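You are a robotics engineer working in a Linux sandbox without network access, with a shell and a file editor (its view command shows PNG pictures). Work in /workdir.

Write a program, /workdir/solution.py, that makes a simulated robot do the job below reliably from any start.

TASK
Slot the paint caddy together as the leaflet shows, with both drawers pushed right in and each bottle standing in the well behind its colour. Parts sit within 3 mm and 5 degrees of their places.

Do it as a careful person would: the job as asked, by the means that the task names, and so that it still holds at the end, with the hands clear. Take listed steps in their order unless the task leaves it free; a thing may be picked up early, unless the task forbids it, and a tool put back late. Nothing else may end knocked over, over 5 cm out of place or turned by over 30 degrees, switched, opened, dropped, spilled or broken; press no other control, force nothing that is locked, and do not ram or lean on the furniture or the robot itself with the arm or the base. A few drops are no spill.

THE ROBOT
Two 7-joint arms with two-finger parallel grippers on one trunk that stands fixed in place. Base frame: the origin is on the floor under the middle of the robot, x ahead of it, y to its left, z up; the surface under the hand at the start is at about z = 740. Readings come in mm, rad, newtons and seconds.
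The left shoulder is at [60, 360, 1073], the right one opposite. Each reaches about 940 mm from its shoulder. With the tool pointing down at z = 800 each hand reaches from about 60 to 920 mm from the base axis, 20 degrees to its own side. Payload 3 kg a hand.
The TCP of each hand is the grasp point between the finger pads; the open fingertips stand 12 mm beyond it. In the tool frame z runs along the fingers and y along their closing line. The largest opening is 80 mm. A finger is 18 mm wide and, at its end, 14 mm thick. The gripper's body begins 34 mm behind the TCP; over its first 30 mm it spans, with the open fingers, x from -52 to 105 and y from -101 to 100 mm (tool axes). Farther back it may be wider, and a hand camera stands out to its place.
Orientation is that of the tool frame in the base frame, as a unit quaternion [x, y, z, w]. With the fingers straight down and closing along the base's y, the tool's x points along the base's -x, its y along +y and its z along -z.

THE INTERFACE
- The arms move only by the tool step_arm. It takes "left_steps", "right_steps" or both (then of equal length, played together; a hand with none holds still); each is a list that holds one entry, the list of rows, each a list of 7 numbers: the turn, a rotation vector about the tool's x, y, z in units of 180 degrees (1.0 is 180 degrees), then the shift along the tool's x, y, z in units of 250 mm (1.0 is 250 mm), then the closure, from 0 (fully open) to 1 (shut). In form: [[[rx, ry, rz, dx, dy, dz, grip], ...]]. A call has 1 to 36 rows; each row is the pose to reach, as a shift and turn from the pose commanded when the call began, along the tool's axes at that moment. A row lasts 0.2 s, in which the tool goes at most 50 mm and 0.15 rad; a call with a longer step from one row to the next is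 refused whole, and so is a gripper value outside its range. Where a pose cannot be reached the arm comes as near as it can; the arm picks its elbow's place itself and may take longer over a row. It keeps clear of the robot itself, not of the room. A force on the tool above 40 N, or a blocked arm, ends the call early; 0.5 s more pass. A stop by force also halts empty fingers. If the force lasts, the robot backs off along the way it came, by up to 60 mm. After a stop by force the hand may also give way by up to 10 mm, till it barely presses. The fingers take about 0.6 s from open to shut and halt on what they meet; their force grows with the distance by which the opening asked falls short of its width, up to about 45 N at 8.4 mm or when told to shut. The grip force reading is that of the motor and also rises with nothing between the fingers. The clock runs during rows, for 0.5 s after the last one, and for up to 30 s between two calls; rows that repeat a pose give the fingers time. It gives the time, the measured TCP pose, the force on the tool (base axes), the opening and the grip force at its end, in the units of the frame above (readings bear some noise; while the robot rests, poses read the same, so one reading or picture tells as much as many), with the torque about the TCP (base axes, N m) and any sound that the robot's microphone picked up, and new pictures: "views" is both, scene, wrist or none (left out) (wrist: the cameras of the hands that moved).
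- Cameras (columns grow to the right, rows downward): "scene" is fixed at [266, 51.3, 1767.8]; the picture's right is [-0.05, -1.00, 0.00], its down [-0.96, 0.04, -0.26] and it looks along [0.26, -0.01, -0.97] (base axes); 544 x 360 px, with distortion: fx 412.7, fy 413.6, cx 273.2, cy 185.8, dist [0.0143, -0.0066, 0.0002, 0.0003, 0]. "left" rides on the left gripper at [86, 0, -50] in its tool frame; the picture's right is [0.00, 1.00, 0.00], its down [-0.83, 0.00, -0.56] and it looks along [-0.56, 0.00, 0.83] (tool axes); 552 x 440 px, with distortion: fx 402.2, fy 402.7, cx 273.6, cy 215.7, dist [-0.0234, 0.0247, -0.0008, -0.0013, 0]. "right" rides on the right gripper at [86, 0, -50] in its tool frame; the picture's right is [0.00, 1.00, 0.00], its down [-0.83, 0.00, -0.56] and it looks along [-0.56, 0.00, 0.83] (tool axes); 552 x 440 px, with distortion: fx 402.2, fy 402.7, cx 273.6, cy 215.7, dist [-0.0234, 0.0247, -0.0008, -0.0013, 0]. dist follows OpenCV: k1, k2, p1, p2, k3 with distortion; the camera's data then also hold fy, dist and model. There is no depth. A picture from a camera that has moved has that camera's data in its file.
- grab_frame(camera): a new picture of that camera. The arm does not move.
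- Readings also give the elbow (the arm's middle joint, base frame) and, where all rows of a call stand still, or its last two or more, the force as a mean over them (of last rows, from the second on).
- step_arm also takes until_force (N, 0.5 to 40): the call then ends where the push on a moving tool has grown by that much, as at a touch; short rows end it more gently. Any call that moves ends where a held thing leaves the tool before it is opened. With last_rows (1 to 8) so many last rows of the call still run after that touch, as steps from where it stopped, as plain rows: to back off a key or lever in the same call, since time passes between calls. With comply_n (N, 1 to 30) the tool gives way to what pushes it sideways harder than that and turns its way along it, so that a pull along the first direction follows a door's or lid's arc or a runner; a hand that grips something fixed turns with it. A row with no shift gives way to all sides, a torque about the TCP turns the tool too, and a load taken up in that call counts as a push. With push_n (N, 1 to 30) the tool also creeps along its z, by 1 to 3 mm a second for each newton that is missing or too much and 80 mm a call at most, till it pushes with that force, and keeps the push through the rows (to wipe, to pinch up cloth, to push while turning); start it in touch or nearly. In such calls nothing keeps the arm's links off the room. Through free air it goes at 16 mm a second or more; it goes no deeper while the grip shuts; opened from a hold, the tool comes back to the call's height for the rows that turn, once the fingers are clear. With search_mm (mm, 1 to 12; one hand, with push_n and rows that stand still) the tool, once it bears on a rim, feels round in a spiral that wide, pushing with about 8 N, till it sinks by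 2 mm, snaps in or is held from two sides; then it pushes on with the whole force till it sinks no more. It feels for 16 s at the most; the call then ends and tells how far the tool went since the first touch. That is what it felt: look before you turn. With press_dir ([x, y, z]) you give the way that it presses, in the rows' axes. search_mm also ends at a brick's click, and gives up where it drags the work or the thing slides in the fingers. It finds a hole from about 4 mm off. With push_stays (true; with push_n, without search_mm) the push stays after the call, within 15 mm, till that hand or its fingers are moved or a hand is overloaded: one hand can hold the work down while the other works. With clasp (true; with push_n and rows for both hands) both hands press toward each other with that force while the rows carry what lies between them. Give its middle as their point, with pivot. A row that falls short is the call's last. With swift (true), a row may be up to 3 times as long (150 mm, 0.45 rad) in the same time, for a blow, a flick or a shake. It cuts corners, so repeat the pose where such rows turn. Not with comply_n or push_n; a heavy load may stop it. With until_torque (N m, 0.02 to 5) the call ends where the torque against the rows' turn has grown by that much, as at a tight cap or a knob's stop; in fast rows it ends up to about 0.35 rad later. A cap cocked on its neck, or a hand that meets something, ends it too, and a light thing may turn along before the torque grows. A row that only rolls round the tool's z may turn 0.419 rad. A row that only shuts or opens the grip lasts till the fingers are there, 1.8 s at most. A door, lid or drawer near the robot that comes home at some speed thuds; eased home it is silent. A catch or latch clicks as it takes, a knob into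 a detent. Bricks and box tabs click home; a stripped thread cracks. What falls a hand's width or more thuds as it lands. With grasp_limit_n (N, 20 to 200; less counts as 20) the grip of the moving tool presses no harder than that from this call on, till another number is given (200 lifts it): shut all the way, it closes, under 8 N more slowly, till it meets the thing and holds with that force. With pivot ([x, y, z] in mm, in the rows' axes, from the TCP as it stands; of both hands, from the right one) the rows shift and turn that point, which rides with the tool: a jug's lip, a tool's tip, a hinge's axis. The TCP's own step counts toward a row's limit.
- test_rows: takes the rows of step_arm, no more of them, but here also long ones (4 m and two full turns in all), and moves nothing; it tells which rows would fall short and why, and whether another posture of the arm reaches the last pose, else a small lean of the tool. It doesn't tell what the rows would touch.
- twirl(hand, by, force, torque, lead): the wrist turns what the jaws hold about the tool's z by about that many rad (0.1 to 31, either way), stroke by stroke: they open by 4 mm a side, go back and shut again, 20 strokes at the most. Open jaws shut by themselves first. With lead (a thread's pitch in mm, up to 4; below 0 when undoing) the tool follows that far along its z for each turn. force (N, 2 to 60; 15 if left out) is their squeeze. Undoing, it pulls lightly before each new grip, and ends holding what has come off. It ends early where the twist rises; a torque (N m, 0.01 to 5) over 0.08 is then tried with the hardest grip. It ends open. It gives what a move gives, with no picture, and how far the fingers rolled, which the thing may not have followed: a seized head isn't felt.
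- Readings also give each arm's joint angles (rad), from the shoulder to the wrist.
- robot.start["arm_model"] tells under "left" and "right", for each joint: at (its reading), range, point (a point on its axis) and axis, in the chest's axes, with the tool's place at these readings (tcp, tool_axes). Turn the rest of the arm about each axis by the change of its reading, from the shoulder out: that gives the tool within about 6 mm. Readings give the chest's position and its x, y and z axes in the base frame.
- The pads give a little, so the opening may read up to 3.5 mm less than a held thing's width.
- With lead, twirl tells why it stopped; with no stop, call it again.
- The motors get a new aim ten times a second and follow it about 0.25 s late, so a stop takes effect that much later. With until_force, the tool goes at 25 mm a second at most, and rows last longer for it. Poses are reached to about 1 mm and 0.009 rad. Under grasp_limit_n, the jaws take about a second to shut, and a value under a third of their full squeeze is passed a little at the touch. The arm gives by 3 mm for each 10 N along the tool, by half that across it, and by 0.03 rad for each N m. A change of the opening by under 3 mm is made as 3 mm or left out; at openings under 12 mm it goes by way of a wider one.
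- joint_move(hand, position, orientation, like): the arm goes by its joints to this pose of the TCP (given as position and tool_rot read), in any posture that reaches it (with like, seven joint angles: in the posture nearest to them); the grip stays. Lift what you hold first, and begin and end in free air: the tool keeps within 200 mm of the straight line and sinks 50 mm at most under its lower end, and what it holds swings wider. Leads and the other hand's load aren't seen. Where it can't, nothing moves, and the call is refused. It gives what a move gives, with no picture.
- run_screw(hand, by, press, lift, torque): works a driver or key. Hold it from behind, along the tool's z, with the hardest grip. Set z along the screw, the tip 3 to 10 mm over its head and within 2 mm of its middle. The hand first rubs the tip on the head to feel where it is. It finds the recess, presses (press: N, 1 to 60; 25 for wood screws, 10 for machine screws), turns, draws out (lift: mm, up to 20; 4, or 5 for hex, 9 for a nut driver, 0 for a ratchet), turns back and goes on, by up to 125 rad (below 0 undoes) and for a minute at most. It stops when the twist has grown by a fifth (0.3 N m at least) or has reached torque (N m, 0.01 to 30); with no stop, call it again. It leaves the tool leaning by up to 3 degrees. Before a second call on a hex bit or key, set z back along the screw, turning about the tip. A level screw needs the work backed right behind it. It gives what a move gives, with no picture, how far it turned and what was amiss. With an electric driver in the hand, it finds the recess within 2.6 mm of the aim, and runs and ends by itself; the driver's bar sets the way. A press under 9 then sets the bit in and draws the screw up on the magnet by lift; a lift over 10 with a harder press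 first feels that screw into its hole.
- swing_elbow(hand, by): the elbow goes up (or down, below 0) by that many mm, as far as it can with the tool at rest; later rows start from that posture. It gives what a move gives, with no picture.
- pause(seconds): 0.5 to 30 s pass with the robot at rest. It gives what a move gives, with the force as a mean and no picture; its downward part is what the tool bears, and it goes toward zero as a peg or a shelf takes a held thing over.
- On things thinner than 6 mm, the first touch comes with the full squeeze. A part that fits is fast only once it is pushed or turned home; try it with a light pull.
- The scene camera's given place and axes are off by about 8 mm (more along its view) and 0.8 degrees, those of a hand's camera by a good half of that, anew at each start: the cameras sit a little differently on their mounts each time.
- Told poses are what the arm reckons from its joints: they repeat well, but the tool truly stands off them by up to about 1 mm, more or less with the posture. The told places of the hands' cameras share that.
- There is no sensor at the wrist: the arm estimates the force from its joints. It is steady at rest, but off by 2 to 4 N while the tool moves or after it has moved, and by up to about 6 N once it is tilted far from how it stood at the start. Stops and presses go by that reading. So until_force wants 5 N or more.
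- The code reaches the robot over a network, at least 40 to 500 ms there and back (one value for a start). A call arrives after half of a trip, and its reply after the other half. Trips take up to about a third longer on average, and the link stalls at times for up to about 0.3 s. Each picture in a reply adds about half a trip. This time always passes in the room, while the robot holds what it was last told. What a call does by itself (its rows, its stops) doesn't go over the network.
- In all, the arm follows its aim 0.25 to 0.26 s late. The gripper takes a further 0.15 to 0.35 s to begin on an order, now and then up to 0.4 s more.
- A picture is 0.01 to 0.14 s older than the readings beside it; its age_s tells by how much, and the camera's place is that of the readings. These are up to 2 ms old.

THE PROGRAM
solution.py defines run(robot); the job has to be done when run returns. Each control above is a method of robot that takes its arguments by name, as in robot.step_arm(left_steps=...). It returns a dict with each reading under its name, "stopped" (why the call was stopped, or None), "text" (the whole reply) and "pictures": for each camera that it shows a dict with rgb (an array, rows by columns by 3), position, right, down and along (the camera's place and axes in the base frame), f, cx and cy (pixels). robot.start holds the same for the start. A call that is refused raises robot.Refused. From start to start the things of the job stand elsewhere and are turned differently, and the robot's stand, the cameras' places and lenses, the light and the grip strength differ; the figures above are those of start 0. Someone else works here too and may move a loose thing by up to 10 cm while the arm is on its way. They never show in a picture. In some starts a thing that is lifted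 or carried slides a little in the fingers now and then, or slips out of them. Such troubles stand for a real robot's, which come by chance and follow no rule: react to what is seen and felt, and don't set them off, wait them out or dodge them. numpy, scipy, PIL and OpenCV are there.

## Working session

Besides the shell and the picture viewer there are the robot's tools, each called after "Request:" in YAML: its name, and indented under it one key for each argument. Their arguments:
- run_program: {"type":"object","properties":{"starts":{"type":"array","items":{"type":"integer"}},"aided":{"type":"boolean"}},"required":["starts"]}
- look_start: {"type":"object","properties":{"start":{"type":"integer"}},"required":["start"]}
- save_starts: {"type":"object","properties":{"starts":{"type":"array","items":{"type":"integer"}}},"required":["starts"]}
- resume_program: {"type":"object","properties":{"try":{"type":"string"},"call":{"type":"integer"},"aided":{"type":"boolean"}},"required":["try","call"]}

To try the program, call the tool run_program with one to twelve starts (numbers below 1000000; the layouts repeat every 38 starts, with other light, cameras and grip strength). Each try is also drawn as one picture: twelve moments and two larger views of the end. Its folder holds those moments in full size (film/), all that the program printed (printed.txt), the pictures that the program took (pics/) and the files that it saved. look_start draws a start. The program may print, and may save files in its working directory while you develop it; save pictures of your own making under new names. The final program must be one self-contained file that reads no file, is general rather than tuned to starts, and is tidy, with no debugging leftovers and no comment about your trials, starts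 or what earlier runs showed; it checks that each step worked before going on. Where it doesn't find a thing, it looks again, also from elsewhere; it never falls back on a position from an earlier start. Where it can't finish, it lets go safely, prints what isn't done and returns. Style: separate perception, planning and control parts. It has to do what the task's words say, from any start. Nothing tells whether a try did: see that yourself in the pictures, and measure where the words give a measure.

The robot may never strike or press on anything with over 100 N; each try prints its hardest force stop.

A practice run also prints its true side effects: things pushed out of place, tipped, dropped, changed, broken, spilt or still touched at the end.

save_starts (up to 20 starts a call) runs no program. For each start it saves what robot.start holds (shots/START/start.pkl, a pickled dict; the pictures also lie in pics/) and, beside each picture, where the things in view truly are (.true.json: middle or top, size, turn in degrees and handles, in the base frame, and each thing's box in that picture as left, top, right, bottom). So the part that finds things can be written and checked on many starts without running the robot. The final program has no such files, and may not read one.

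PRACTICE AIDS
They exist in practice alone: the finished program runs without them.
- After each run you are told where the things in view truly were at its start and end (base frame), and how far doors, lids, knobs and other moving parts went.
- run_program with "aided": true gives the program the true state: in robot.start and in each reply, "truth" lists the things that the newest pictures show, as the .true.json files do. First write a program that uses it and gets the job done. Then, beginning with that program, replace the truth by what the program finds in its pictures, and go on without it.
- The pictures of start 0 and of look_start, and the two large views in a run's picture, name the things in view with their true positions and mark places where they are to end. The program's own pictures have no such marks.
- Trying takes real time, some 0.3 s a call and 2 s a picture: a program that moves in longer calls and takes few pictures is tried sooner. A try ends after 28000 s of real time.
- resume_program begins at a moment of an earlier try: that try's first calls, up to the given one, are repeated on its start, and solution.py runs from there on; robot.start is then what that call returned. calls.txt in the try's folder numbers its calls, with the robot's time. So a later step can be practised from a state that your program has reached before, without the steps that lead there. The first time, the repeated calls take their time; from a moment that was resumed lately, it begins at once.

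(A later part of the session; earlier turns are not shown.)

```bash
cd /workdir; cat src/c_vision.py src/d_detect.py
```

```text
# ======================================================================================
# Perception
# ======================================================================================

CAMERA_PLACE = (86, 0, -50)


class Mount:
    """What has been learnt about one hand's camera: its error on the mount and its colour cast."""

    def __init__(self):
        self.error = np.zeros(6)
        self.cast = None


def finger_boxes(opening):
    half = opening / 2
    return np.array([b for s in (-1, 1) for b in (box(19, (s * half, s * (half + 15)), (-8, 12)),
                                                  box(22, (s * half, s * (half + 22)), (-20, -8)),
                                                  box(22, (s * half, s * (half + 27)), (-36, -20)))])


class View:
    """One picture from a hand's camera, with the tool's pose and opening at that time."""

    def __init__(self, picture, mount, tool, opening):
        self.rgb = picture["rgb"].astype(np.float32)
        axes = np.c_[picture["right"], picture["down"], picture["along"]]
        self.told = make_pose(carry(tool, CAMERA_PLACE), Rotation.from_matrix(axes).as_matrix())
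        self.focal = np.array([picture["f"], picture.get("fy", picture["f"])])
        self.centre = np.array([picture["cx"], picture["cy"]])
        self.distortion = picture.get("dist", np.zeros(5))
        self.mount, self.tool, self.opening = mount, tool, opening
        self.error = np.zeros(6)
        self.memo = {}

    @property
    def pose(self):
        return self.told @ nudge(self.mount.error + self.error)

    @property
    def eye(self):
        return self.pose[:3, 3]

    def project(self, points):
        local = carry(inv(self.pose), points)
        x, y = np.moveaxis(np.clip(local[..., :2] / np.maximum(local[..., 2:], 1), -1.5, 1.5), -1, 0)
        k1, k2, p1, p2, k3 = self.distortion
        r2 = x * x + y * y
        radial = 1 + r2 * (k1 + r2 * (k2 + r2 * k3))
        bent = np.stack([x * radial + 2 * p1 * x * y + p2 * (r2 + 2 * x * x),
                         y * radial + 2 * p2 * x * y + p1 * (r2 + 2 * y * y)], -1)
        return bent * self.focal + self.centre

    def on_level(self, pixel, z):
        """Where the ray of a pixel meets a level plane."""
        ray = self.pose[:3, :3] @ np.r_[(np.asarray(pixel) - self.centre) / self.focal, 1]
        return self.eye + ray * (z - self.eye[2]) / min(ray[2], -0.05)

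    def sample(self, image, pixels):
        grid = pixels.astype(np.float32).reshape(len(pixels), -1, 2)
        values = cv2.remap(image, grid[..., 0], grid[..., 1], cv2.INTER_LINEAR, borderMode=cv2.BORDER_REPLICATE)
        return values.reshape(pixels.shape[:-1] + image.shape[2:])

    def in_frame(self, pixels, margin=4):
        return ((pixels > margin) & (pixels < np.array(self.rgb.shape[1::-1]) - 1 - margin)).all(-1)

    def sees(self, points, things):
        """Which points lie in the picture and behind neither the fingers nor one of the things."""
        seen = self.in_frame(self.project(points))
        fingers = finger_boxes(self.opening) + np.array([[-1.5], [1.5]])
        for pose, boxes in [(self.tool, fingers)] + [(t.pose, t.shape.hiding) for t in things]:
            if seen.any():
                back = inv(pose)
                seen[seen] = ~rays_blocked(carry(back, points[seen]), carry(back, self.eye), boxes)
        return seen

    @property
    def tint(self):
        """Per pixel: log red over green and log blue over green, both relative to the mat, and log brightness."""
        if "tint" not in self.memo:
            logs = np.log(cv2.GaussianBlur(self.rgb, (0, 0), 1) + 4)
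            tint = np.dstack([logs[..., 0] - logs[..., 1], logs[..., 2] - logs[..., 1], logs.mean(2)])
            if self.mount.cast is None:
                values = tint[::4, ::4].reshape(-1, 3)
                for spread in (9, 0.12, 0.06):
                    middle = np.median(values, axis=0)
                    values = values[np.abs(values - middle)[:, :2].max(1) < spread]
                self.mount.cast = np.median(values, axis=0)
            self.memo["tint"] = tint - self.mount.cast.astype(np.float32)
        return self.memo["tint"]

    def mask(self, colour):
        """Which pixels have the named colour, as zeros and ones."""
        if colour not in self.memo:
            red, blue, light = np.moveaxis(self.tint, 2, 0)
            tests = {"red": lambda: (red > 0.65) & (blue > -0.55),
                     "green": lambda: (red < -0.25) & (blue < -0.25),
                     "blue": lambda: (blue > 0.3) & (red < -0.1),
                     "white": lambda: (light > 0.2) & (red - blue < 0.36) & (red - blue > 0.08) | (light > 0.75) & (
                         np.abs(red - blue) < 0.3),
                     "pale": lambda: (red - blue > 0.2) | (light > 0.55),
                     "mat": lambda: (np.abs(red) < 0.09) & (np.abs(blue) < 0.11) & (np.abs(red - blue) < 0.13) & (
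                         light < 0.6)}
            self.memo[colour] = tests[colour]().astype(np.float32)
        return self.memo[colour]


def find_edges(view, thing, scene, reach):
    """Look within reach (mm) of each visible model edge for the edge in the picture.

    Returns the model points (in the world), the edges' normals in the picture, how far along these the
    edges were found (pixels), a weight that is 0 where there is none, and which are rims of lit faces.
    """
    pose = thing.pose
    points, tangents, inward = thing.shape.edges(carry(inv(pose), view.eye), pose[2, :3])
    points, tangents, inward = carry(pose, points), tangents @ pose[:3, :3].T, inward @ pose[:3, :3].T
    lit = inward.any(1)
    keep = view.sees(points, scene) & (lit | (reach < 2) | (thing.shape is BOTTLE) | (not thing.upright))
    if not keep.any():
        return np.zeros((0, 3)), np.zeros((0, 2)), np.zeros(0), np.zeros(0), np.zeros(0, bool)
    points, tangents, inward, lit = points[keep], tangents[keep], inward[keep], lit[keep]
    pixels = view.project(points)
    along = unit(view.project(points + 0.1 * tangents) - pixels)
    normals = along[:, ::-1] * (1, -1)
    normals[((view.project(points + 0.1 * inward) - pixels) * normals).sum(1) < 0] *= -1

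    radius = np.clip(reach * view.focal[0] / np.linalg.norm(points - view.eye, axis=1), 2, 30)
    half = int(2 * radius.max()) + 5
    offsets = np.arange(-half, half + 1) / 2
    grid = pixels[:, None] + offsets[:, None] * normals[:, None]
    profile = sum(view.sample(view.rgb, grid + k * along[:, None]) for k in (-1.5, 0, 1.5)) / 3
    slope = ndimage.gaussian_filter1d(profile, 1.4, axis=1, order=1) * 2
    strength = np.sqrt((slope ** 2).mean(2))
    peaks = (strength >= np.roll(strength, 1, 1)) & (strength > np.roll(strength, -1, 1))
    peaks &= (np.abs(offsets) <= radius[:, None]) & (~lit[:, None] | (slope[..., 0] > 0))
    merit = peaks * np.minimum(strength, 25) * np.exp(-(offsets / radius[:, None]) ** 2)
    rows, best = np.arange(len(points)), np.clip(merit.argmax(1), 1, 2 * half - 1)
    before, peak, after = (strength[rows, best + k] for k in (-1, 0, 1))
    found = offsets[best] + np.clip(0.25 * (before - after) / np.minimum(before - 2 * peak + after, -1e-6), -0.5, 0.5)
    weight = (merit.max(1) > 0) * np.clip((peak - 2) / 10, 0, 1)
    return points, normals, found, weight, lit


def support(view, thing, scene):
    """The share of a thing's visible edges that the picture shows in their place, and their number."""
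    points, _, found, weight, lit = find_edges(view, thing, scene, 1.0)
    counted = lit if lit.sum() >= 30 else np.ones(len(lit), bool)
    allowed = np.maximum(1.0, 0.6 * view.focal[0] / np.linalg.norm(points - view.eye, axis=1))
    agree = (weight > 0.1) & (np.abs(found) < allowed)
    return (agree[counted].mean() if counted.any() else 0.0), int(counted.sum())


def looseness(shifts, turns, axes=np.eye(3)):
    """A prior on a pose as an information matrix, from spreads along and about three axes (mm, degrees)."""
    frame = np.kron(np.eye(2), axes)
    return frame @ np.diag(np.r_[shifts, rad(turns)] ** -2.0) @ frame.T


ON_TABLE = looseness((30, 30, 0.5), (0.15, 0.15, 20))
ROUGHLY_ON_TABLE = looseness((30, 30, 5), (0.7, 0.7, 20))
ANYHOW = looseness((30, 30, 10), (15, 15, 20))


def fit(views, things, scene, priors, reaches=(6, 3, 1.5, 0.8), calibrate=False, skip=()):
    """Move each thing, with all that is seated in it, till its edges lie on those in the pictures.

    With calibrate, the camera's error on its mount and a small error of each view are fitted too.
    Pairs (view, thing) in skip are left out.
    """
    count = len(things)
    if calibrate:
        priors = [*priors, looseness((6, 6, 6), (0.7, 0.7, 0.7))] + [looseness((0.3,) * 3, (0.04,) * 3)] * len(views)
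    starts = [thing.pose for thing in things]
    state = np.zeros((len(priors), 6))
    if calibrate:
        state[count:] = [views[0].mount.error] + [view.error for view in views]
    prior = np.zeros((state.size, state.size))
    for k, block in enumerate(priors):
        prior[6 * k:6 * k + 6, 6 * k:6 * k + 6] = block
    for reach in reaches:
        matches = []
        for (v, view), (t, thing) in itertools.product(enumerate(views), enumerate(things)):
            if (view, thing) not in skip:
                parts = [find_edges(view, member, scene, reach) for member in thing.family()]
                points, normals, found, weight, _ = (np.concatenate(column) for column in zip(*parts))
                if len(points):
                    aims = (view.project(points) * normals).sum(1) + found
                    matches.append((v, t, carry(inv(thing.pose), points), normals, aims, weight))
        for tighten in (1.0, 0.6, 0.4):
            hessian, gradient = prior.copy(), -prior @ state.ravel()
            for v, t, local, normals, aims, weight in matches:
                view, pose, camera = views[v], things[t].pose, views[v].pose
                points = carry(pose, local)
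                seen = carry(inv(camera), points)
                scale = view.focal[0] / seen[:, 2]
                errors = aims - (view.project(points) * normals).sum(1)
                weights = 2 * weight / (1 + (errors / np.maximum(0.5, 0.6 * tighten * reach * scale)) ** 2) ** 2
                pull = scale[:, None] * np.c_[normals, -(normals * seen[:, :2]).sum(1) / seen[:, 2]]
                world = pull @ camera[:3, :3].T
                jacobian, blocks = np.c_[world, np.cross(points - pose[:3, 3], world)], [t]
                if calibrate:
                    own = -np.c_[pull, np.cross(seen, pull)]
                    jacobian, blocks = np.c_[jacobian, own, own], [t, count, count + 1 + v]
                index = (6 * np.array(blocks)[:, None] + np.arange(6)).ravel()
                hessian[np.ix_(index, index)] += jacobian.T @ (weights[:, None] * jacobian)
                gradient[index] += jacobian.T @ (weights * errors)
            state += np.linalg.solve(hessian, gradient).reshape(-1, 6)
            for thing, start, six in zip(things, starts, state):
                thing.pose = make_pose(start[:3, 3] + six[:3], turn(six[3:])[:3, :3] @ start[:3, :3])
            if calibrate:
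                views[0].mount.error = state[count].copy()
                for view, six in zip(views, state[count + 1:]):
                    view.error = six.copy()


COLOURS = ("red", "green", "blue")
SEARCH_CELL = 1.5
SEARCH_DIRECTIONS = 16


def rim_maps(view, low, shape, z):
    """For each direction, how much each cell of a level plane looks like the rim of a lit, pale face."""
    key = (tuple(low), shape, z)
    if key not in view.memo:
        rows, columns = np.mgrid[:shape[0], :shape[1]] * SEARCH_CELL
        pixels = view.project(np.dstack([low[0] + rows, low[1] + columns, np.full(shape, z)]))
        blur = 0.4 * SEARCH_CELL * view.focal[0] / max(view.eye[2] - z, 60)
        image = np.log(view.sample(cv2.GaussianBlur(view.rgb[..., 0], (0, 0), blur), pixels) + 8)
        pale = cv2.dilate(view.sample(view.mask("pale"), pixels), np.ones((3, 3))) * view.in_frame(pixels)
        slope = np.dstack([cv2.Sobel(image, cv2.CV_32F, *order) for order in ((0, 1), (1, 0))]) / 8
        strength = np.clip(np.linalg.norm(slope, axis=2) / 0.08, 0, 1) * pale
        angles = np.arange(SEARCH_DIRECTIONS) * 2 * np.pi / SEARCH_DIRECTIONS
        agree = np.maximum(unit(slope) @ np.array([np.cos(angles), np.sin(angles)]), 0) ** 4
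        view.memo[key] = [np.ascontiguousarray(cv2.dilate(np.float32(strength * agree[..., k]), np.ones((3, 3)))[::2, ::2])
                          for k in range(SEARCH_DIRECTIONS)]
    return view.memo[key]


def rim_template(thing, rest):
    """Points on the rims that a thing and its seated parts show from above, and the way into each face."""
    eye = 1e6 * Z
    members = [(member.shape, rest @ inv(thing.pose) @ member.pose) for member in thing.family()]
    rims = []
    for shape, pose in members:
        points, _, inward = shape.edges(carry(inv(pose), eye), pose[2, :3])
        rims.append(np.c_[carry(pose, points), inward @ pose[:3, :3].T][inward.any(1)])
    rims = np.vstack(rims)
    for shape, pose in members:
        above = carry(inv(pose), rims[:, :3] + 0.3 * rims[:, 3:] + 0.1 * Z)
        rims = rims[~rays_blocked(above, carry(inv(pose), eye), shape.hiding)]
    return rims[np.linspace(0, len(rims) - 1, min(len(rims), 90)).astype(int)]


def propose_by_rims(view, thing, rest, centre, span, count=4):
    """Likely poses of a thing that rests as told within span of the centre, the best first."""
    rims = rim_template(thing, rest)
    radius = np.linalg.norm(rims[:, :2], axis=1).max()
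    step, border = 2 * SEARCH_CELL, 42
    size = 2 * int(span / step) + 1
    low = np.round(centre[:2]) - (size // 2 + border) * step
    maps = [rim_maps(view, low, (2 * (size + 2 * border),) * 2, round(z)) for z in rims[:, 2]]
    best, best_yaw = np.zeros((2, size, size), np.float32)
    for yaw in np.linspace(0, 2 * np.pi, int(1.3 * radius) + 10, endpoint=False):
        spin = turn(Z * yaw)
        cells = np.round(carry(spin, rims[:, :3])[:, :2] / step).astype(int) + border
        directions = np.round((np.arctan2(rims[:, 4], rims[:, 3]) + yaw) * SEARCH_DIRECTIONS / (2 * np.pi)).astype(int)
        total = np.zeros((size, size), np.float32)
        for level, (row, column), direction in zip(maps, cells, directions):
            total += level[direction % SEARCH_DIRECTIONS][row:row + size, column:column + size]
        best_yaw[total > best] = yaw
        best = np.maximum(best, total)
    peaks = np.argwhere((best == ndimage.maximum_filter(best, 9)) & (best > 0.4 * len(rims)))
    peaks = sorted(peaks, key=lambda cell: -best[tuple(cell)])[:count]
    return [flat_pose(*(low + (cell + border) * step), best_yaw[tuple(cell)] + flip, 0) @ rest
            for cell in peaks for flip in (0, np.pi)[:1 if thing.shape.kind == "panel" else 2]]


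def bottle_match(view, colour, pose, offsets):
    """How well the picture's colours fit a bottle at this pose, shifted by each of the offsets."""
    eye = carry(inv(pose), view.eye)
    toward = unit(eye * (1, 1, 0))
    across = np.cross(Z, toward)
    own, white = view.mask(colour), view.mask("white")
    bands = [(own, ((12, 6, 0), (12, 12, 0), (12, 38, 0), (12, 43, 0), (10.5, 49, 0.5))),
             (white, ((9, 57, 0), (9, 61, 0), (7, 65.5, 1.3), (4.3, 72, 0.1), (1.5, 78, 9))),
             (np.maximum(own, white), ((12, 20, 0), (12, 30, 0)))]
    scores = []
    for image, rings in bands:
        spokes = [np.cos(a) * toward + np.sin(a) * across for a in (-0.8, 0, 0.8)]
        points = np.array([r * spoke + z * Z for r, z, _ in rings for spoke in spokes])
        normals = unit([spoke + slope * Z for _, _, slope in rings for spoke in spokes])
        weights = np.maximum((normals * unit(eye - points)).sum(1), 0.01)
        pixels = view.project(carry(pose, points) + offsets[:, None])
        scores.append((view.sample(image, pixels) * view.in_frame(pixels, 0)) @ weights / weights.sum())
    beside = np.array([side * 16 * across + z * Z for side in (-1, 1) for z in (6, 25, 42)])
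    outside = 1 - view.sample(own, view.project(carry(pose, beside) + offsets[:, None])).mean(1)
    return np.sqrt(scores[0] * scores[1]) * (0.7 + 0.3 * scores[2]) * outside


def propose_bottles(view, thing, rest, centre, span, count=3):
    """Likely poses of a bottle that rests as told, from the patches of its colour."""
    _, _, stats, middles = cv2.connectedComponentsWithStats(view.mask(thing.colour).astype(np.uint8))
    grid = np.array([(x, y, 0) for x in range(-36, 37, 3) for y in range(-36, 37, 3)], float)
    middle = carry(rest, 30 * Z)
    found = []
    for pixel in middles[1:][stats[1:, cv2.CC_STAT_AREA] > 20]:
        spot = view.on_level(pixel, middle[2])
        if np.abs(spot - centre)[:2].max() < span + 30:
            for yaw in np.arange(0, 2 * np.pi, 0.2) if rest[2, 2] < 0.9 else (0,):
                pose = flat_pose(*spot[:2], yaw, 0) @ shift(*-middle[:2]) @ rest
                scores = bottle_match(view, thing.colour, pose, grid)
                found.append((scores.max(), shift(*grid[scores > scores.max() - 0.01].mean(0)) @ pose))
    return [pose for score, pose in sorted(found, key=lambda f: -f[0])[:count] if score > 0.5]


def patch(view, image, thing, points, scene):
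    """The mean of a picture at those of a thing's points that are in sight, or None."""
    points = carry(thing.pose, points)
    seen = view.sees(points, scene)
    return view.sample(image, view.project(points[seen])[None])[0].mean(0) if seen.sum() >= 2 else None


def dot_colours(view, top, scene):
    """The colour of the dot before each well, or None where it is hidden or is none of the three."""
    colours = []
    for x in WELL_X:
        points = np.c_[circle(2.5, x, DOT_Y, 6), np.full(6, PLATE)]
        red, blue, _ = tint if (tint := patch(view, view.tint, top, points, scene)) is not None else (0.2, -0.2, 0)
        colours.append("red" if red > 0.5 else "blue" if blue > 0.05 and red < 0 else "green" if red < -0.08 else None)
    return colours


def looks_right(view, thing, scene):
    """Colour tests that tell a part from those with a like outline, and its front from its back."""
    def tint(points):
        return patch(view, view.tint, thing, np.array(points, float), scene)

    kind = thing.shape.kind
    if kind == "bottle":
        return bottle_match(view, thing.colour, thing.pose, np.zeros((1, 3)))[0] > 0.6
    if kind == "drawer" and thing.upright:
        front, back = (tint([(x, y, 42) for x in (-24, -20, -16, 16, 20, 24)]) for y in (-31.5, 31.5))
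        return front is not None and back is not None and (back - front) @ (1, -1, 0) > 0.04
    if kind == "base" and not thing.children:
        slot, board = (tint([(x, y, BASE_HEIGHT) for y in (-12, -4, 4)]) for x in (0, 12))
        return slot is not None and board is not None and board[2] - slot[2] > 0.3
    return True


def family_support(view, thing, scene):
    shares, counts = np.array([support(view, member, scene) for member in thing.family()]).T
    return shares @ counts / max(counts.sum(), 1), counts.sum()


def overlaps(thing, others):
    """Whether a thing is where another one is already known to be."""
    for other in others:
        near = carry(inv(other.pose) @ thing.pose, thing.shape.boxes[0].mean(0))
        low, high = other.shape.corners.min(0), other.shape.corners.max(0)
        if other.root() is not thing and ((near > low - 1) & (near < high + 1)).all():
            return True
    return False


def detect(view, thing, rests, others, centre, span):
    """Search a view for a thing in any of the ways it can rest. It gets the pose found, or keeps its own."""
    before, scene = thing.pose, others + thing.family()
    propose = propose_bottles if thing.shape is BOTTLE else propose_by_rims
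    best = (0.0, before)
    for rest in rests:
        for pose in propose(view, thing, rest, centre, span):
            thing.pose = pose
            fit([view], [thing], scene, [ON_TABLE if view.mount.error.any() else ROUGHLY_ON_TABLE], (4, 2.5, 1.5, 0.8))
            share, count = family_support(view, thing, scene)
            enough = count >= (20 if thing.shape is BOTTLE else 0.6 * len(rim_template(thing, rest)))
            if enough and share > best[0] and not overlaps(thing, others) and looks_right(view, thing, scene):
                best = (share, thing.pose)
        if best[0] > 0.85:
            break
    found = best[0] > (0.5 if thing.shape is BOTTLE else 0.7)
    thing.pose = best[1] if found else before
    return found


def leaflet_pose(x, y, yaw):
    return flat_pose(x, y, yaw) @ turn(-X * LEAFLET_LEAN)


def detect_leaflet(views, leaflet):
    """Find the lower edge of the leaflet: the long straight border where the mat gives way to white card."""
    xs, ys = np.arange(600, 1150, 3.0), np.arange(-420, 421, 3.0)
    ground = np.dstack([*np.meshgrid(xs, ys, indexing="ij"), np.full((len(xs), len(ys)), TABLE)])
    border = np.zeros(ground.shape[:2], np.float32)
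    for view in views:
        before, behind = view.project(ground - 4 * X), view.project(ground + 4 * X)
        edge = view.sample(view.mask("mat"), before) * view.sample(view.mask("white"), behind)
        border = np.maximum(border, edge * view.in_frame(behind))
    best = (0.0, None)
    for slope in np.linspace(-0.2, 0.2, 41):
        sheared = np.array([np.roll(border[:, k], -round(slope * y / 3)) for k, y in enumerate(ys)]).T
        scores = ndimage.uniform_filter(sheared, (2, 140), mode="constant")
        row, column = np.unravel_index(scores.argmax(), scores.shape)
        if scores[row, column] > best[0]:
            best = (scores[row, column], leaflet_pose(xs[row] + slope * ys[column], ys[column], -np.pi / 2 - slope))
    if best[0] > 0.35:
        leaflet.pose = best[1]
    return best[0] > 0.35
```

```bash
cd /workdir; cat src/e_world.py src/g_control.py
```

```text
FLOOR_CELL = 5.0
FLOOR_PLAN = np.dstack([*np.meshgrid(np.arange(200, 1101, FLOOR_CELL), np.arange(-600, 601, FLOOR_CELL), indexing="ij"),
                        np.full((181, 241), TABLE)])
STANDING = shift(z=TABLE)


def levelled(pose):
    """The pose with the axis that is nearly upright set exactly so."""
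    axis = np.abs(pose[2, :3]).argmax()
    error = np.cross(pose[:3, axis] * np.sign(pose[2, axis]), Z)
    return make_pose(pose[:3, 3], (turn(error) @ pose)[:3, :3]) if np.linalg.norm(error) < 0.03 else pose


def in_the_fingers(tool):
    """A prior for a held part: it can slide and turn only in the plane of the pads."""
    return looseness((5, 0.4, 5), (0.4, 8, 0.4), tool[:3, :3])


def drawer_front(view, caddy, x):
    """Where a drawer's white front meets the base, as a y in the caddy's frame, or None if no front shows."""
    ys = np.arange(-42, -30, 0.25)
    line = np.array([[(x + across, y, BASE_HEIGHT) for across in range(-22, 23, 4)] for y in ys])
    board, front = (view.sample(view.tint, view.project(carry(caddy.pose, line + step))) for step in (-1.2 * Y, 1.2 * Z))
    contrast = np.median((board - front) @ (1, -1, 0), axis=1)
    return ys[contrast > 0.9 * contrast.max()].mean() if contrast.max() > 0.08 else None


class World:
    """What is known of the table: where the parts are, and where the mat is bare."""

    def __init__(self):
        self.holder, self.base, self.top = Thing("panel holder", HOLDER), Thing("base", BASE), Thing("top", TOP)
        self.panels = [Thing("short panel", SHORT_PANEL) for _ in SLOT_X] + [Thing("back panel", BACK_PANEL)]
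        for panel, y in zip(self.panels, HOLDER_Y):
            panel.seat(self.holder, shift(0, y, PANEL_LEVEL))
        self.drawers = [Thing("drawer", DRAWER) for _ in DRAWER_X]
        self.bottles = [Thing(colour + " bottle", BOTTLE, colour=colour) for colour in COLOURS]
        self.leaflet = Thing("leaflet", leaflet_shape(), leaflet_pose(FLOOR_PLAN[-1, 0, 0], 0, -np.pi / 2))
        self.parts = [self.holder, self.top, self.base, *self.drawers, *self.bottles, *self.panels]
        self.missing = [thing for thing in self.parts if thing.parent is None]
        self.bare = np.zeros(FLOOR_PLAN.shape[:2], bool)
        self.dot_votes = np.zeros((len(WELL_X), len(COLOURS)))

    def scene(self):
        """All parts whose place is known."""
        return [thing for thing in self.parts if thing.root() not in self.missing]

    def standing(self):
        """The known parts that rest on the table by themselves."""
        return [thing for thing in self.scene() if thing.parent is None]

    def obstacles(self, *without):
        return [t for t in self.scene() if t.root() in self.parts and t not in without] + [self.leaflet]

    def is_loose(self, thing):
        return thing.parent is None and thing not in (self.holder, self.base, self.leaflet)

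    def lose(self, thing):
        thing.unseat()
        if thing not in self.missing:
            self.missing.append(thing)

    def search(self, view, thing, centre, span):
        """Look for a thing near the centre; it counts as known again if it is found."""
        others = [other for other in self.scene() if other not in thing.family()]
        found = detect(view, thing, [STANDING], others, centre, span)
        if found and thing in self.missing:
            self.missing.remove(thing)
        return found

    def track(self, view, thing, prior, reaches=(6, 3, 1.5, 0.8)):
        """Refit a thing where it is thought to be. Returns whether it is there, or None if the view cannot tell."""
        before, scene = thing.pose, self.scene()
        count = family_support(view, thing, scene)[1]
        if count < 14:
            return None
        fit([view], [thing], scene, [prior], reaches)
        share = family_support(view, thing, scene)[0]
        if thing.shape is BOTTLE:
            share = min(share + 0.2, 2 * bottle_match(view, thing.colour, thing.pose, np.zeros((1, 3)))[0])
        if share > 0.6:
            return True
        thing.pose = before
        return False if count >= (30 if thing.shape is BOTTLE else 50) and share < 0.45 else None

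    def observe(self, view):
        """Bring all that stands in a view up to date. Returns the things that were seen."""
        seen = []
        for thing in self.standing():
            thing.pose = levelled(thing.pose)
            there = self.track(view, thing, ON_TABLE)
            if there:
                seen.append(thing)
            elif there is not None:
                self.lose(thing)
        for thing in list(self.missing):
            centre = thing.pose[:3, 3]
            if view.in_frame(view.project(centre), -150) and self.search(view, thing, centre, 130):
                seen.append(thing)
        if self.top.root() in seen and self.top.upright:
            for well, colour in enumerate(dot_colours(view, self.top, self.scene())):
                self.dot_votes[well] += np.array(COLOURS) == colour
        return seen

    def well_colours(self):
        """The colour that belongs to each well, or None while the dots seen leave it in doubt."""
        orders = sorted(itertools.permutations(range(len(COLOURS))), key=lambda o: -self.dot_votes[range(len(o)), o].sum())
        best, second = (self.dot_votes[range(len(order)), order].sum() for order in orders[:2])
        return [COLOURS[k] for k in orders[0]] if best >= second + 2 else None

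    def discover(self, views, things):
        """Search whole views for those of the things that are missing."""
        for view, thing in itertools.product(views, things):
            if thing in self.missing:
                self.search(view, thing, view.on_level(view.centre, TABLE), 300)

    def calibrate(self, views):
        """Fit one camera's error on its mount, together with the wooden parts that its views show."""
        things, scene = [t for t in self.standing() if t.shape is not BOTTLE], self.scene()
        priors = [ON_TABLE] * len(things)
        fit(views, things, scene, priors, (10, 10, 6, 3, 1.5), calibrate=True)
        moved = [(view, thing) for view in views for thing in things if family_support(view, thing, scene)[0] < 0.5]
        fit(views, things, scene, priors, (1.5, 0.8, 0.8), calibrate=True, skip=moved)

    def map_mat(self, views):
        """Note where the mat is bare, or is covered only by parts that are kept track of."""
        for view in views:
            seen = view.sees(FLOOR_PLAN.reshape(-1, 3), []).reshape(self.bare.shape)
            self.bare |= seen & (view.sample(view.mask("mat"), view.project(FLOOR_PLAN)) > 0.5)
        along = np.arange(-450, 451, FLOOR_CELL)
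        behind = flat_pose(*self.leaflet.pose[:2, 3], yaw_of(self.leaflet.pose)) @ shift(y=30)
        beside = along[self.room(carry(behind, along[:, None] * X)) > 12]
        self.leaflet.shape = leaflet_shape((beside[beside < 0].max(initial=-450), beside[beside > 0].min(initial=450)))
        for thing in self.standing():
            extent = np.abs(thing.shape.corners).max(0) + 20
            self.bare |= (np.abs(carry(inv(thing.pose), FLOOR_PLAN)) < extent)[..., :2].all(2)

    def room(self, points):
        """How far each point is from the table's edge and from all that is no part of the job."""
        distance = ndimage.distance_transform_edt(np.pad(self.bare, 1)) * FLOOR_CELL
        cells = (points - FLOOR_PLAN[0, 0]).reshape(-1, 3)[:, :2] / FLOOR_CELL + 1
        return ndimage.map_coordinates(distance, cells.T, order=1).reshape(points.shape[:-1])


# ======================================================================================
# Control
# ======================================================================================

class Setback(Exception):
    """A step has not worked. The job takes stock and tries it again."""


class Arm:
    """One arm with its gripper and camera. A part that it holds is seated in its hand."""

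    def __init__(self, robot, name, readings):
        self.robot, self.name, self.readings = robot, name, readings
        chest = make_pose(readings["chest position"], np.transpose(readings["chest axes"]))
        self.reach = Reach(readings["arm_model"][name], chest)
        self.mount = Mount()
        self.hand = Thing(name + " hand", None)
        self.read({})
        self.aim, self.asked_opening, self.grasp = self.pose, OPEN, None
        self.rest = tool_pose((400, 480 * self.reach.side, 1080), 0.0)

    def read(self, reply):
        self.readings.update(reply)
        axes = Rotation.from_quat(self.readings[self.name + "_tool_rot"]).as_matrix()
        self.hand.pose = make_pose(self.readings[self.name + "_position"], axes)

    @property
    def pose(self):
        return self.hand.pose

    @property
    def opening(self):
        return self.readings[self.name + "_grip_width"]

    @property
    def held(self):
        return self.hand.children[0] if self.hand.children else None

    def boxes(self):
        """Boxes round the hand and what it holds, in the tool's axes."""
        loads = [carry(thing.local, thing.shape.corners) for thing in self.hand.children]
        return np.array([*hand_boxes(self.opening), *([load.min(0), load.max(0)] for load in loads)])

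    def view_of(self, reply):
        return View(reply["pictures"][self.name], self.mount, self.pose, self.opening)

    def look(self):
        reply = self.robot.grab_frame(camera=self.name)
        self.read(reply)
        return self.view_of(reply)

    def follow(self, poses, **options):
        """Run through the poses, one to a row. Returns False if the robot stopped on the way."""
        for first in range(0, len(poses), 36):
            batch = poses[first:first + 36]
            steps = inv(self.aim) @ np.array(batch)
            rows = [[*map(float, (*twist(step) / np.pi, *step[:3, 3] / 250, 1 - self.asked_opening / OPEN))] for step in steps]
            reply = self.robot.step_arm(**{self.name + "_steps": [rows]}, **options)
            self.read(reply)
            # The commanded pose is not told; it is reckoned from the rows and drawn toward the readings.
            error = inv(batch[-1]) @ self.pose
            astray = reply["stopped"] or np.linalg.norm(error[:3, 3]) > 3 or np.linalg.norm(twist(error)) > 0.025
            self.aim = self.pose if astray else batch[-1] @ nudge(0.2 * np.r_[error[:3, 3], twist(error)])
            if self.held and not self.has_hold():
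                raise Setback(f"the {self.held.name} has slipped out of the fingers")
            if reply["stopped"]:
                return False
        return True

    def move(self, *waypoints, pace=FAST):
        """Move in straight lines through free air, with a halt at each corner."""
        poses, last = [], self.aim
        for waypoint in waypoints:
            if max(np.array(gap(last, waypoint)) / (0.1, 0.001)) > 1:
                poses += self.reach.line(last, waypoint, pace) + [waypoint]
                last = waypoint
        went = self.follow(poses)
        distance, angle = gap(self.pose, waypoints[-1])
        if not went or distance > 6 or angle > 0.06:
            raise Setback(f"the {self.name} hand did not get where it was sent")

    def settle(self, target, tolerance):
        """Get the held part as near to a pose as the joints' friction allows, by a few small corrections."""
        for _ in range(5):
            if misfit(self.held, target) < tolerance:
                break
            self.aim = self.pose
            self.move(self.tool_for(target), pace=GENTLE)

    def tool_for(self, target):
        """The tool's pose that puts the held part at the target."""
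        return target @ inv(self.held.local)

    def feel(self, target, force=8.0):
        """Move slowly toward the target till something resists. Returns whether it got there."""
        return self.follow(self.reach.line(self.aim, target, (4.0, 0.03)), until_force=force)

    def set_opening(self, opening):
        opening = float(np.clip(opening, 0, OPEN))
        if opening != self.asked_opening:
            self.asked_opening = opening
            self.follow([self.aim] * 2)

    def take(self, thing, grasp):
        """Note that the fingers have closed on a part: the pads centre it and set it square between them."""
        error = inv(grasp.pose) @ inv(thing.pose) @ self.pose
        thing.seat(self.hand, inv(grasp.pose @ nudge(np.r_[error[:3, 3], twist(error)] * (1, 0, 1, 0, 1, 0))))
        self.grasp = grasp

    def has_hold(self):
        return self.opening > self.grasp.width - 4

    def let_go(self):
        self.held.unseat()
        self.set_opening(self.grasp.opening)
```

```bash
cd /workdir; cat src/f_plan.py
```

```text
# ======================================================================================
# Planning
# ======================================================================================

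DOWN = turn(Y * np.pi)
CAMERA_AXIS = unit((-0.56, 0, 0.83))
OPEN = 80.0
FAST, STEADY, GENTLE = (45.0, 0.14), (25.0, 0.1), (10.0, 0.05)  # mm and rad per row
TRAVEL_LEVEL = TABLE + 90
BLOCKED = 6.0  # the cost of having to move a loose part out of the way


def tool_pose(point, yaw, pitch=0.0):
    """Fingers down with the camera facing yaw; with pitch they lean the way that it faces."""
    return shift(*point) @ turn(Z * yaw) @ turn(-Y * pitch) @ DOWN


def view_pose(point, distance, yaw, pitch):
    """The tool's pose at which its camera looks at a point from this far."""
    axes = tool_pose((0, 0, 0), yaw, pitch)
    return shift(*(point - carry(axes, CAMERA_PLACE + distance * CAMERA_AXIS))) @ axes


def swing_and_yaw(pose):
    """A tool's attitude as a lean from the vertical (a rotation vector) and a turn about the vertical."""
    swing = unit(np.cross(-Z, pose[:3, 2])) * np.arccos(np.clip(-pose[2, 2], -1, 1))
    return swing, yaw_of(turn(-swing) @ pose @ DOWN)


def hand_boxes(opening):
    body = [box(46, 204, (-66, -34)), box(66, 204, (-100, -66)), box((-52, -23), 36, (-78, -42))]
    camera = [box((72, 108), 32, (-78, -44)), box((23, 100), 32, (-110, -70))]
    wrist = [box(96, 96, (-155, -100)), box(260, 260, (-290, -155))]
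    return np.concatenate([finger_boxes(opening), body, camera, wrist])


def separation(poses, boxes, things):
    """For each pose and thing, how far at least the boxes at that pose stay from the thing."""
    middles, halves = boxes.mean(1), (boxes[:, 1] - boxes[:, 0]) / 2
    result = np.zeros((len(poses), len(things)))
    for k, thing in enumerate(things):
        theirs = thing.shape.boxes
        their_halves = (theirs[:, 1] - theirs[:, 0]) / 2
        relative = inv(thing.pose) @ poses
        axes = relative[:, :3, :3]
        apart = (middles @ axes.swapaxes(1, 2) + relative[:, None, :3, 3])[:, :, None] - theirs.mean(1)
        on_their_axes = np.abs(apart) - their_halves - (halves @ np.abs(axes).swapaxes(1, 2))[:, :, None]
        on_own_axes = np.abs(apart @ axes[:, None]) - halves[:, None] - (their_halves @ np.abs(axes))[:, None]
        result[:, k] = np.maximum(on_their_axes, on_own_axes).max(3).min((1, 2))
    return result


def lowest(poses, boxes):
    """The height of the lowest corner of the boxes at each pose."""
    return (poses[..., 2, :3] @ corners(boxes).T).min(-1) + poses[..., 2, 3]


def raised(pose, boxes, level=TRAVEL_LEVEL):
    return shift(z=max(0.0, level - lowest(pose, boxes))) @ pose


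class Reach:
    """What one arm can reach, worked out from its build with the elbow up."""

    def __init__(self, model, chest):
        points = np.array(model["point"])
        wrist = (points[5] - model["tcp"]) @ np.transpose(model["tool_axes"])
        self.shoulder = carry(chest, points[1])
        self.side = np.sign(self.shoulder[1])
        self.upper, self.lower = np.linalg.norm(points[[3, 5]] - points[[1, 3]], axis=1)
        self.crank = np.arccos(abs(unit(points[5] - points[3]) @ model["axis"][4]))
        self.offset, self.length = np.hypot(*wrist[:2]), -wrist[2]
        rolls = np.array(model["range"][6]) * -np.dot(model["axis"][6], model["tool_axes"][2])
        self.roll_middle, self.roll_span = rolls.mean(), np.ptp(rolls) / 2

    def azimuth(self, point):
        return np.arctan2(point[1] - self.shoulder[1], point[0] - self.shoulder[0])

    def posture(self, poses):
        """For each pose: how far the arm is stretched (1 is straight), and the wrist's roll from mid-range."""
        axis = poses[:, :3, 2]
        flange = poses[:, :3, 3] - self.length * axis - self.shoulder
        forearm = ahead = unit(flange * (1, 1, 0))
        for _ in range(3):
            # The wrist's centre lies off the tool's axis, back along the forearm; "ahead" decides where they align.
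            guide = forearm + 0.25 * ahead
            back = unit(axis * (guide * axis).sum(1, keepdims=True) - guide)
            wrist = flange + self.offset * back
            span, outward = np.linalg.norm(wrist, axis=1, keepdims=True), unit(wrist)
            cosine = (span ** 2 + self.lower ** 2 - self.upper ** 2) / (2 * span * self.lower)
            dip = np.arccos(np.clip(cosine, -1, 1)) + self.crank
            forearm = np.cos(dip) * outward + np.sin(dip) * unit(outward * outward[:, 2:] - Z)
        roll = np.arctan2((back * poses[:, :3, 1]).sum(1), (back * poses[:, :3, 0]).sum(1))
        return span[:, 0] / (self.upper + self.lower), wrap(roll - self.roll_middle)

    def strain(self, poses):
        """A cost for each pose: 0 where it is easy to reach, infinite where it is out of reach."""
        stretch, roll = self.posture(poses)
        across = -self.side * poses[:, 1, 3]
        shares = np.array([(stretch - 0.9) / 0.096, (0.52 - stretch) / 0.14, (across - 100) / 160,
                           (np.abs(roll) - self.roll_span + rad(40)) / rad(33)])
        return np.where(shares.max(0) > 1, np.inf, 2 * (np.maximum(shares, 0) ** 3).sum(0))

    def line(self, start, end, pace=FAST):
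        """Poses along the straight way to the end, turning the way that the wrist can."""
        (swing, yaw), (end_swing, end_yaw) = swing_and_yaw(start), swing_and_yaw(end)
        rolls = self.posture(np.array([start, end]))[1]
        likely = self.azimuth(end[:3, 3]) - self.azimuth(start[:3, 3]) + rolls[1] - rolls[0]
        spin, way = likely + wrap(end_yaw - yaw - likely), (end - start)[:3, 3]
        count = int(max(np.linalg.norm(way) / pace[0], (abs(spin) + np.linalg.norm(end_swing - swing)) / pace[1])) + 1
        return [shift(*start[:3, 3] + s * way) @ turn(swing + s * (end_swing - swing)) @ tool_pose((0, 0, 0), yaw + s * spin)
                for s in np.arange(1, count + 1) / count]


def plan_travel(reach, start, end, boxes, obstacles):
    """Waypoints from start to end: up, across above all that stands on the table, and down."""
    def drawn_in(pose, by):
        return shift(*by * unit((reach.shoulder - pose[:3, 3]) * (1, 1, 0))) @ pose

    options = []
    for rise, inward in sorted(itertools.product((0, 25, 50, 85, 130, 200), (0, 80, 160)), key=sum):
        a, b = (raised(pose, boxes, TRAVEL_LEVEL + rise) for pose in (start, end))
        way = [a, drawn_in(a, inward), drawn_in(b, inward), b] if inward else [a, b]
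        poses = np.array([a] + [p for leg in zip(way, way[1:]) for p in reach.line(*leg, (15, 0.1))])
        room = np.minimum(separation(poses, boxes, obstacles).min(1, initial=99), lowest(poses, boxes) - TRAVEL_LEVEL + 25)
        unreachable = np.isinf(reach.strain(poses[1:])).mean()
        options.append((min(room.min(), 15) - 30 * unreachable, way + [end]))
        if options[-1][0] >= 15:
            break
    return max(options, key=lambda option: option[0])[1]


def plan_view(arm, world, point, distance, yaw, pitch):
    """A free, reachable pose that is as like the wanted view of the point as can be, and its cost."""
    changes = np.array(list(itertools.product((0, 50, 100, 170), rad(np.arange(-90, 91, 15)), rad((-15, 0, 15)))))
    poses = np.array([view_pose(point, distance + d, yaw + y, pitch + p) for d, y, p in changes])
    boxes = arm.boxes()
    free = (separation(poses, boxes, world.obstacles()).min(1, initial=99) > 25) & (lowest(poses, boxes) > TRAVEL_LEVEL + 10)
    costs = np.where(free, np.abs(changes) @ (0.01, 1.5, 2.0) + arm.reach.strain(poses), np.inf)
    return poses[costs.argmin()], costs.min()


@dataclass(eq=False)
class Grasp:
    """A way to hold a part: the tool's pose in the part's frame, the width between the pads, and a cost."""
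    pose: np.ndarray
    width: float
    opening: float
    cost: float = 0.0


def leaning_grasps(point, yaw, width, opening, pitches, cost=0.0):
    """Grasps that lean about the closing line, with the fingertips no lower than in the upright one."""
    grasps = []
    for pitch in rad(pitches):
        dip = 10 * abs(np.sin(pitch)) + 12 * (np.cos(pitch) - 1)
        grasps.append(Grasp(shift(z=dip) @ tool_pose(point, yaw, pitch), width, opening, cost + abs(pitch) * 2))
    return grasps


LEANS = (0, -15, 15, -30, 30, -42, 42)
# Long parts are held off their middle toward the camera, which then sees past their end.
FITTING_GRASPS = {
    SHORT_PANEL: leaning_grasps((0, 0, 14), 0, 6, 24, LEANS),
    BACK_PANEL: [g for x in (-26, -42) for g in leaning_grasps((x, 0, 14), 0, 6, 24, LEANS, -(26 + x) / 50)],
    TOP: [g for side, x in itertools.product((1, -1), (19, 40)) for g in leaning_grasps(
        (-side * x, WELL_Y, 22), (1 - side) * np.pi / 2, 36, 56, (0, -15, 15, -30), (x - 19) / 50)],
    DRAWER: [Grasp(tool_pose((0, -21, 36), -np.pi / 2, rad(-15)), 58, 76)],
    BOTTLE: leaning_grasps((0, 0, 49), 0, 24, 48, LEANS),
}
MOVING_GRASPS = {
    TOP: [g for x, yaw in itertools.product((-45, -19, 19, 45), (0, np.pi)) for g in leaning_grasps(
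        (x, WELL_Y, 22), yaw, 36, 56, LEANS, abs(x) / 50)],
    DRAWER: [g for yaw, width in ((-90, 58), (90, 58), (0, 66), (180, 66)) for g in leaning_grasps(
        (0, 0, 40), rad(yaw), width, min(width + 18, OPEN), LEANS, (width - 58) / 16)],
    BOTTLE: FITTING_GRASPS[BOTTLE],
}
SYMMETRY = {SHORT_PANEL: 2, BACK_PANEL: 2, BOTTLE: 24}


def spins(count):
    return np.array([turn(Z * angle) for angle in np.arange(count) * 2 * np.pi / count])


def alike(poses, shape):
    """For each pose of a part, all those in which it looks the same."""
    return np.array(poses)[:, None] @ spins(SYMMETRY.get(shape, 1))


def crowding(world, poses, boxes, obstacles):
    """A cost for how close the boxes come to things at each pose, and which loose parts are in their way."""
    apart = separation(poses, boxes, obstacles)
    loose = np.array([world.is_loose(thing) for thing in obstacles])
    blocked = apart < np.where(loose, 5, 1)
    costs = np.where(blocked, np.where(loose, BLOCKED, np.inf), 0.6 * np.clip(1 - apart / 15, 0, 1) ** 2).sum(1)
    return costs, blocked


def blockers(world, poses, boxes, obstacles):
    return [thing for thing, hit in zip(obstacles, crowding(world, poses, boxes, obstacles)[1].any(0)) if hit]


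def hand_costs(arm, world, poses, opening, obstacles):
    """The cost of bringing the open hand down to each of the poses (in an array of any shape)."""
    flat, boxes = poses.reshape(-1, 4, 4), hand_boxes(opening)
    costs = np.maximum(arm.reach.strain(flat), arm.reach.strain(shift(z=80) @ flat))
    costs[lowest(flat, boxes) < TABLE + 1.5] = np.inf
    possible = np.isfinite(costs)
    if possible.any():
        costs[possible] += crowding(world, flat[possible], boxes, obstacles)[0]
    return costs.reshape(poses.shape[:-2])


@dataclass
class Transfer:
    """How a part gets from one place to another. Its pose at each end is the one of its alike poses that suits."""
    cost: float
    arm: object = None
    grasp: Grasp = None
    source: np.ndarray = None
    goal: np.ndarray = None
    goal_index: int = 0


def plan_transfers(arms, world, thing, sources, goals, grasps, goal_costs=0.0):
    """For each source, the cheapest way to carry the thing from there to one of the goals."""
    sources, goals, obstacles = alike(sources, thing.shape), alike(goals, thing.shape), world.obstacles(thing)
    best = [Transfer(np.inf)] * len(sources)
    for arm, grasp in itertools.product(arms, grasps):
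        picks = hand_costs(arm, world, sources @ grasp.pose, grasp.opening, obstacles) + grasp.cost
        if (picks.min(1) < [transfer.cost for transfer in best]).any():
            places = hand_costs(arm, world, goals @ grasp.pose, grasp.opening, obstacles) + np.reshape(goal_costs, (-1, 1))
            index = np.unravel_index(places.argmin(), places.shape)
            for k, costs in enumerate(picks + places[index]):
                if costs.min() < best[k].cost:
                    best[k] = Transfer(costs.min(), arm, grasp, sources[k, costs.argmin()], goals[index], index[0])
    return best


def free_spots(world, thing, keep_out, count=40):
    """Roomy places on the mat near a part, in several turns each, and a cost for each."""
    points = FLOOR_PLAN[::5, ::5].reshape(-1, 3)
    points = points[(np.abs(points[:, 1]) < 380) & (points[:, 0] > 330)]
    radius = np.linalg.norm(thing.shape.corners[:, :2], axis=1).max()
    poses = np.array([shift(*point) for point in points])
    column = np.array([box(1, 1, (0, 60))])
    room = np.minimum(separation(poses, column, world.obstacles(thing) + keep_out).min(1), world.room(points) - 20) - radius
    costs = np.linalg.norm(points - thing.pose[:3, 3], axis=1) / 200 + 3 * np.clip(1 - room / 70, 0, 1) ** 2
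    order = [k for k in costs.argsort() if room[k] > 12]
    chosen = order[:count // 2] + order[count // 2::6][:count // 2]
    turns = spins(1 if thing.shape is BOTTLE else 12)
    return (poses[chosen][:, None] @ turns).reshape(-1, 4, 4), np.repeat(costs[chosen], len(turns))


def plan_parking(arms, world, thing, keep_out, goals=None):
    """How to set a loose part down elsewhere: out of the way, or where it can be taken on to one of the goals."""
    spots, costs = free_spots(world, thing, keep_out)
    if not len(spots):
        return Transfer(np.inf)
    grasps = FITTING_GRASPS[thing.shape]
    if goals is None:
        poses = alike(spots, thing.shape) @ grasps[0].pose
        later = [hand_costs(arm, world, poses, grasps[0].opening, world.obstacles(thing)).min(1) for arm in arms]
        costs = costs + np.minimum(np.min(later, axis=0), 4)
    else:
        costs = costs + [transfer.cost for transfer in plan_transfers(arms, world, thing, spots, goals, grasps)]
    return plan_transfers(arms, world, thing, [thing.pose], spots, MOVING_GRASPS[thing.shape], costs)[0]


@dataclass
class Drag:
    """How a part that cannot be taken where it lies is hooked with the fingertips and drawn along the table."""
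    cost: float
    arm: object = None
    opening: float = 0.0
    start: np.ndarray = None
    way: np.ndarray = None


# Edges to hook behind: the middle of the edge, the height of the face under it, its inward yaw and its length.
HOOKS = {
    TOP: [((0, WELL_Y + 18 * s, BLOCK), 14, -90 * s, 114) for s in (-1, 1)] + [
        ((57 * s, WELL_Y, BLOCK), 14, 90 + 90 * s, 36) for s in (-1, 1)],
    BASE: [((0, 43 * s, BASE_HEIGHT), 15, -90 * s, 150) for s in (-1, 1)] + [
        ((75 * s, 0, BASE_HEIGHT), 15, 90 + 90 * s, 86) for s in (-1, 1)],
    HOLDER: [((0, HOLDER_Y[3] + 3, PANEL_LEVEL + 30), 35, -90, 138)] + [
        ((75 * s, 0, BASE_HEIGHT), 15, 90 + 90 * s, 160) for s in (-1, 1)],
}


def plan_drag(arms, world, thing, distances, onward):
    """The drag after which the next step is cheapest; onward gives that step's cost as things then stand."""
    best, before, obstacles = Drag(np.inf), thing.pose, world.obstacles(*thing.family())
    for (point, height, inward, length), distance in itertools.product(HOOKS.get(thing.shape, []), distances):
        way = shift(*distance * (before @ turn(Z * rad(inward)))[:3, 0])
        opening = np.clip(length - 40, 0, 70)
        # The fingertips trail behind the hand, with the camera on either side of it.
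        starts = np.array([before @ tool_pose(point, rad(inward + 90 - 90 * side), -side * lean) @ shift(
            15 * side, 0, (height - 2.5 + 5 * np.sin(lean)) / np.cos(lean) - 12)
            for side in (1, -1) for lean in rad((0, 14, 28))])
        ends = way @ starts
        swept = np.array([shift(*way[:3, 3] * share) @ before for share in (0.3, 0.65, 1)])
        on_mat = world.room(swept[-1][:3, 3]) > min(100, world.room(before[:3, 3]))
        cost = distance / 100 + crowding(world, swept, thing.shape.boxes, obstacles)[0].max() + (0 if on_mat else np.inf)
        hands = np.array([np.maximum(hand_costs(arm, world, starts, opening, world.obstacles()),
                                     hand_costs(arm, world, ends, opening, obstacles)) for arm in arms])
        if cost + hands.min() < best.cost:
            thing.pose = swept[-1]
            cost += hands.min() + onward()
            thing.pose = before
            if cost < best.cost:
                which, lean = np.unravel_index(hands.argmin(), hands.shape)
                best = Drag(cost, arms[which], opening, starts[lean], way)
    return best


# The room that the caddy takes up, and that the hand needs before it to put the drawers in.
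WORK_SPACE = Shape("work space", [box(190, (-50, 60), (0, 100)), box(210, (-135, -40), (0, 100)),
                                  box(290, (-175, -40), (50, 100)), box(340, (-110, 145), (92, 130))])
PUSH_LEAN = rad(-28)


def pushing_pose(x, y):
    """In the caddy's frame: shut fingers lean in under the top, with their leading edge at x, y."""
    return tool_pose((x, y, BASE_HEIGHT + 14), -np.pi / 2, PUSH_LEAN) @ shift(-9, 0, -12)


def site_costs(arms, world, sites):
    """How badly each pose of the base suits the building: for reach, for room and for the things in the way."""
    outline = np.c_[rectangle(170, 175, 0, -35), np.zeros(4)]
    outline = np.vstack([outline, (outline + np.roll(outline, 1, 0)) / 2, outline.mean(0)])
    room = world.room(outline @ sites[:, :3, :3].swapaxes(1, 2) + sites[:, None, :3, 3]).min(1)
    costs = np.where(room > 10, np.clip(1 - room / 40, 0, 1), np.inf)
    keys = [pushing_pose(x, -60) for x in DRAWER_X] + [tool_pose((0, 0, 100), np.pi / 2)]
    strains = np.array([[arm.reach.strain(sites @ key) for key in keys] for arm in arms])
    costs += np.minimum(strains, 4).sum((0, 1)) + np.where(np.isinf(strains).all(0).any(0), np.inf, 0)
    return costs + crowding(world, sites, WORK_SPACE.boxes, world.obstacles(*world.base.family()))[0]


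def slide_paths(start, sites, count):
    """Ways for the base to each site: it turns either way round, and before, while or after it shifts."""
    even = np.linspace(0, 1, count)
    early, late = np.minimum(2 * even, 1), np.maximum(2 * even - 1, 0)
    short = wrap(np.arctan2(sites[:, 1, 0], sites[:, 0, 0]) - yaw_of(start))
    paths = np.tile(np.eye(4), (len(sites), 6, count, 1, 1))
    timings = ((even, even), (early, late), (late, early))
    for k, (spin, (shifting, turning)) in enumerate(itertools.product((short, short - np.sign(short) * 2 * np.pi), timings)):
        yaws = yaw_of(start) + spin[:, None] * turning
        paths[:, k, :, :3, :3] = Rotation.from_rotvec(yaws.reshape(-1, 1) * Z).as_matrix().reshape(-1, count, 3, 3)
        paths[:, k, :, :3, 3] = start[:3, 3] + ((sites - start)[:, None, :3, 3] * (1, 1, 0)) * shifting[:, None]
    return paths


@dataclass
class Slide:
    """How the base is slid to its site by a panel that stands in it."""
    cost: float
    arm: object = None
    grasp: Grasp = None
    path: np.ndarray = None


def plan_slide(arms, world, handle):
    """The best site for the base and the way there; no arm is named if it does well enough where it is."""
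    base, obstacles = world.base, world.obstacles(*world.base.family())
    sites = np.array([flat_pose(x, y, rad(yaw)) for x, y, yaw in itertools.product(
        range(380, 721, 20), range(-160, 161, 20), range(-135, -44, 15))])
    costs = site_costs(arms, world, sites) + np.linalg.norm((sites - base.pose)[:, :2, 3], axis=1) / 400
    chosen = costs.argsort()[:150]
    paths = slide_paths(base.pose, sites[chosen], 25)
    apart = separation(paths.reshape(-1, 4, 4), BASE.boxes, obstacles).reshape(-1, 25, len(obstacles))
    loose = np.array([world.is_loose(thing) for thing in obstacles])
    grazed = (apart < np.minimum(12, apart[:, :1] - 1)).any(1)
    turned = np.abs(wrap(np.diff(np.arctan2(paths[..., 1, 0], paths[..., 0, 0])))).sum(-1)
    totals = (costs[chosen, None] + 0.2 * turned).ravel() + np.where(grazed, np.where(loose, BLOCKED, np.inf), 0).sum(1)
    totals[world.room(paths[..., :3, 3]).min(-1).ravel() < min(90, world.room(base.pose[:3, 3]) - 10)] = np.inf
    best = Slide(site_costs(arms, world, base.pose[None])[0] - 1)
    for k in totals.argsort()[:200]:
        for arm, grasp, spin in itertools.product(arms, FITTING_GRASPS[handle.shape], spins(2)):
            if totals[k] + grasp.cost < best.cost:
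                path = paths.reshape(-1, 25, 4, 4)[k]
                cost = totals[k] + grasp.cost + hand_costs(arm, world, path @ handle.local @ spin @ grasp.pose,
                                                           grasp.opening, obstacles).max()
                if cost < best.cost:
                    best = Slide(cost, arm, Grasp(spin @ grasp.pose, grasp.width, grasp.opening), path)
    return best


def misfit(thing, target):
    """How far the corners of a part are from those of its target, across the way that it goes in."""
    errors = carry(inv(target) @ thing.pose, thing.shape.corners) - thing.shape.corners
    return np.abs(errors[:, [0, 2] if thing.shape is DRAWER else [0, 1]]).max()


def marker(pose, boxes):
    """A stand-in obstacle for room that has to stay free."""
    return Thing("kept free", Shape("marker", boxes), pose)
```

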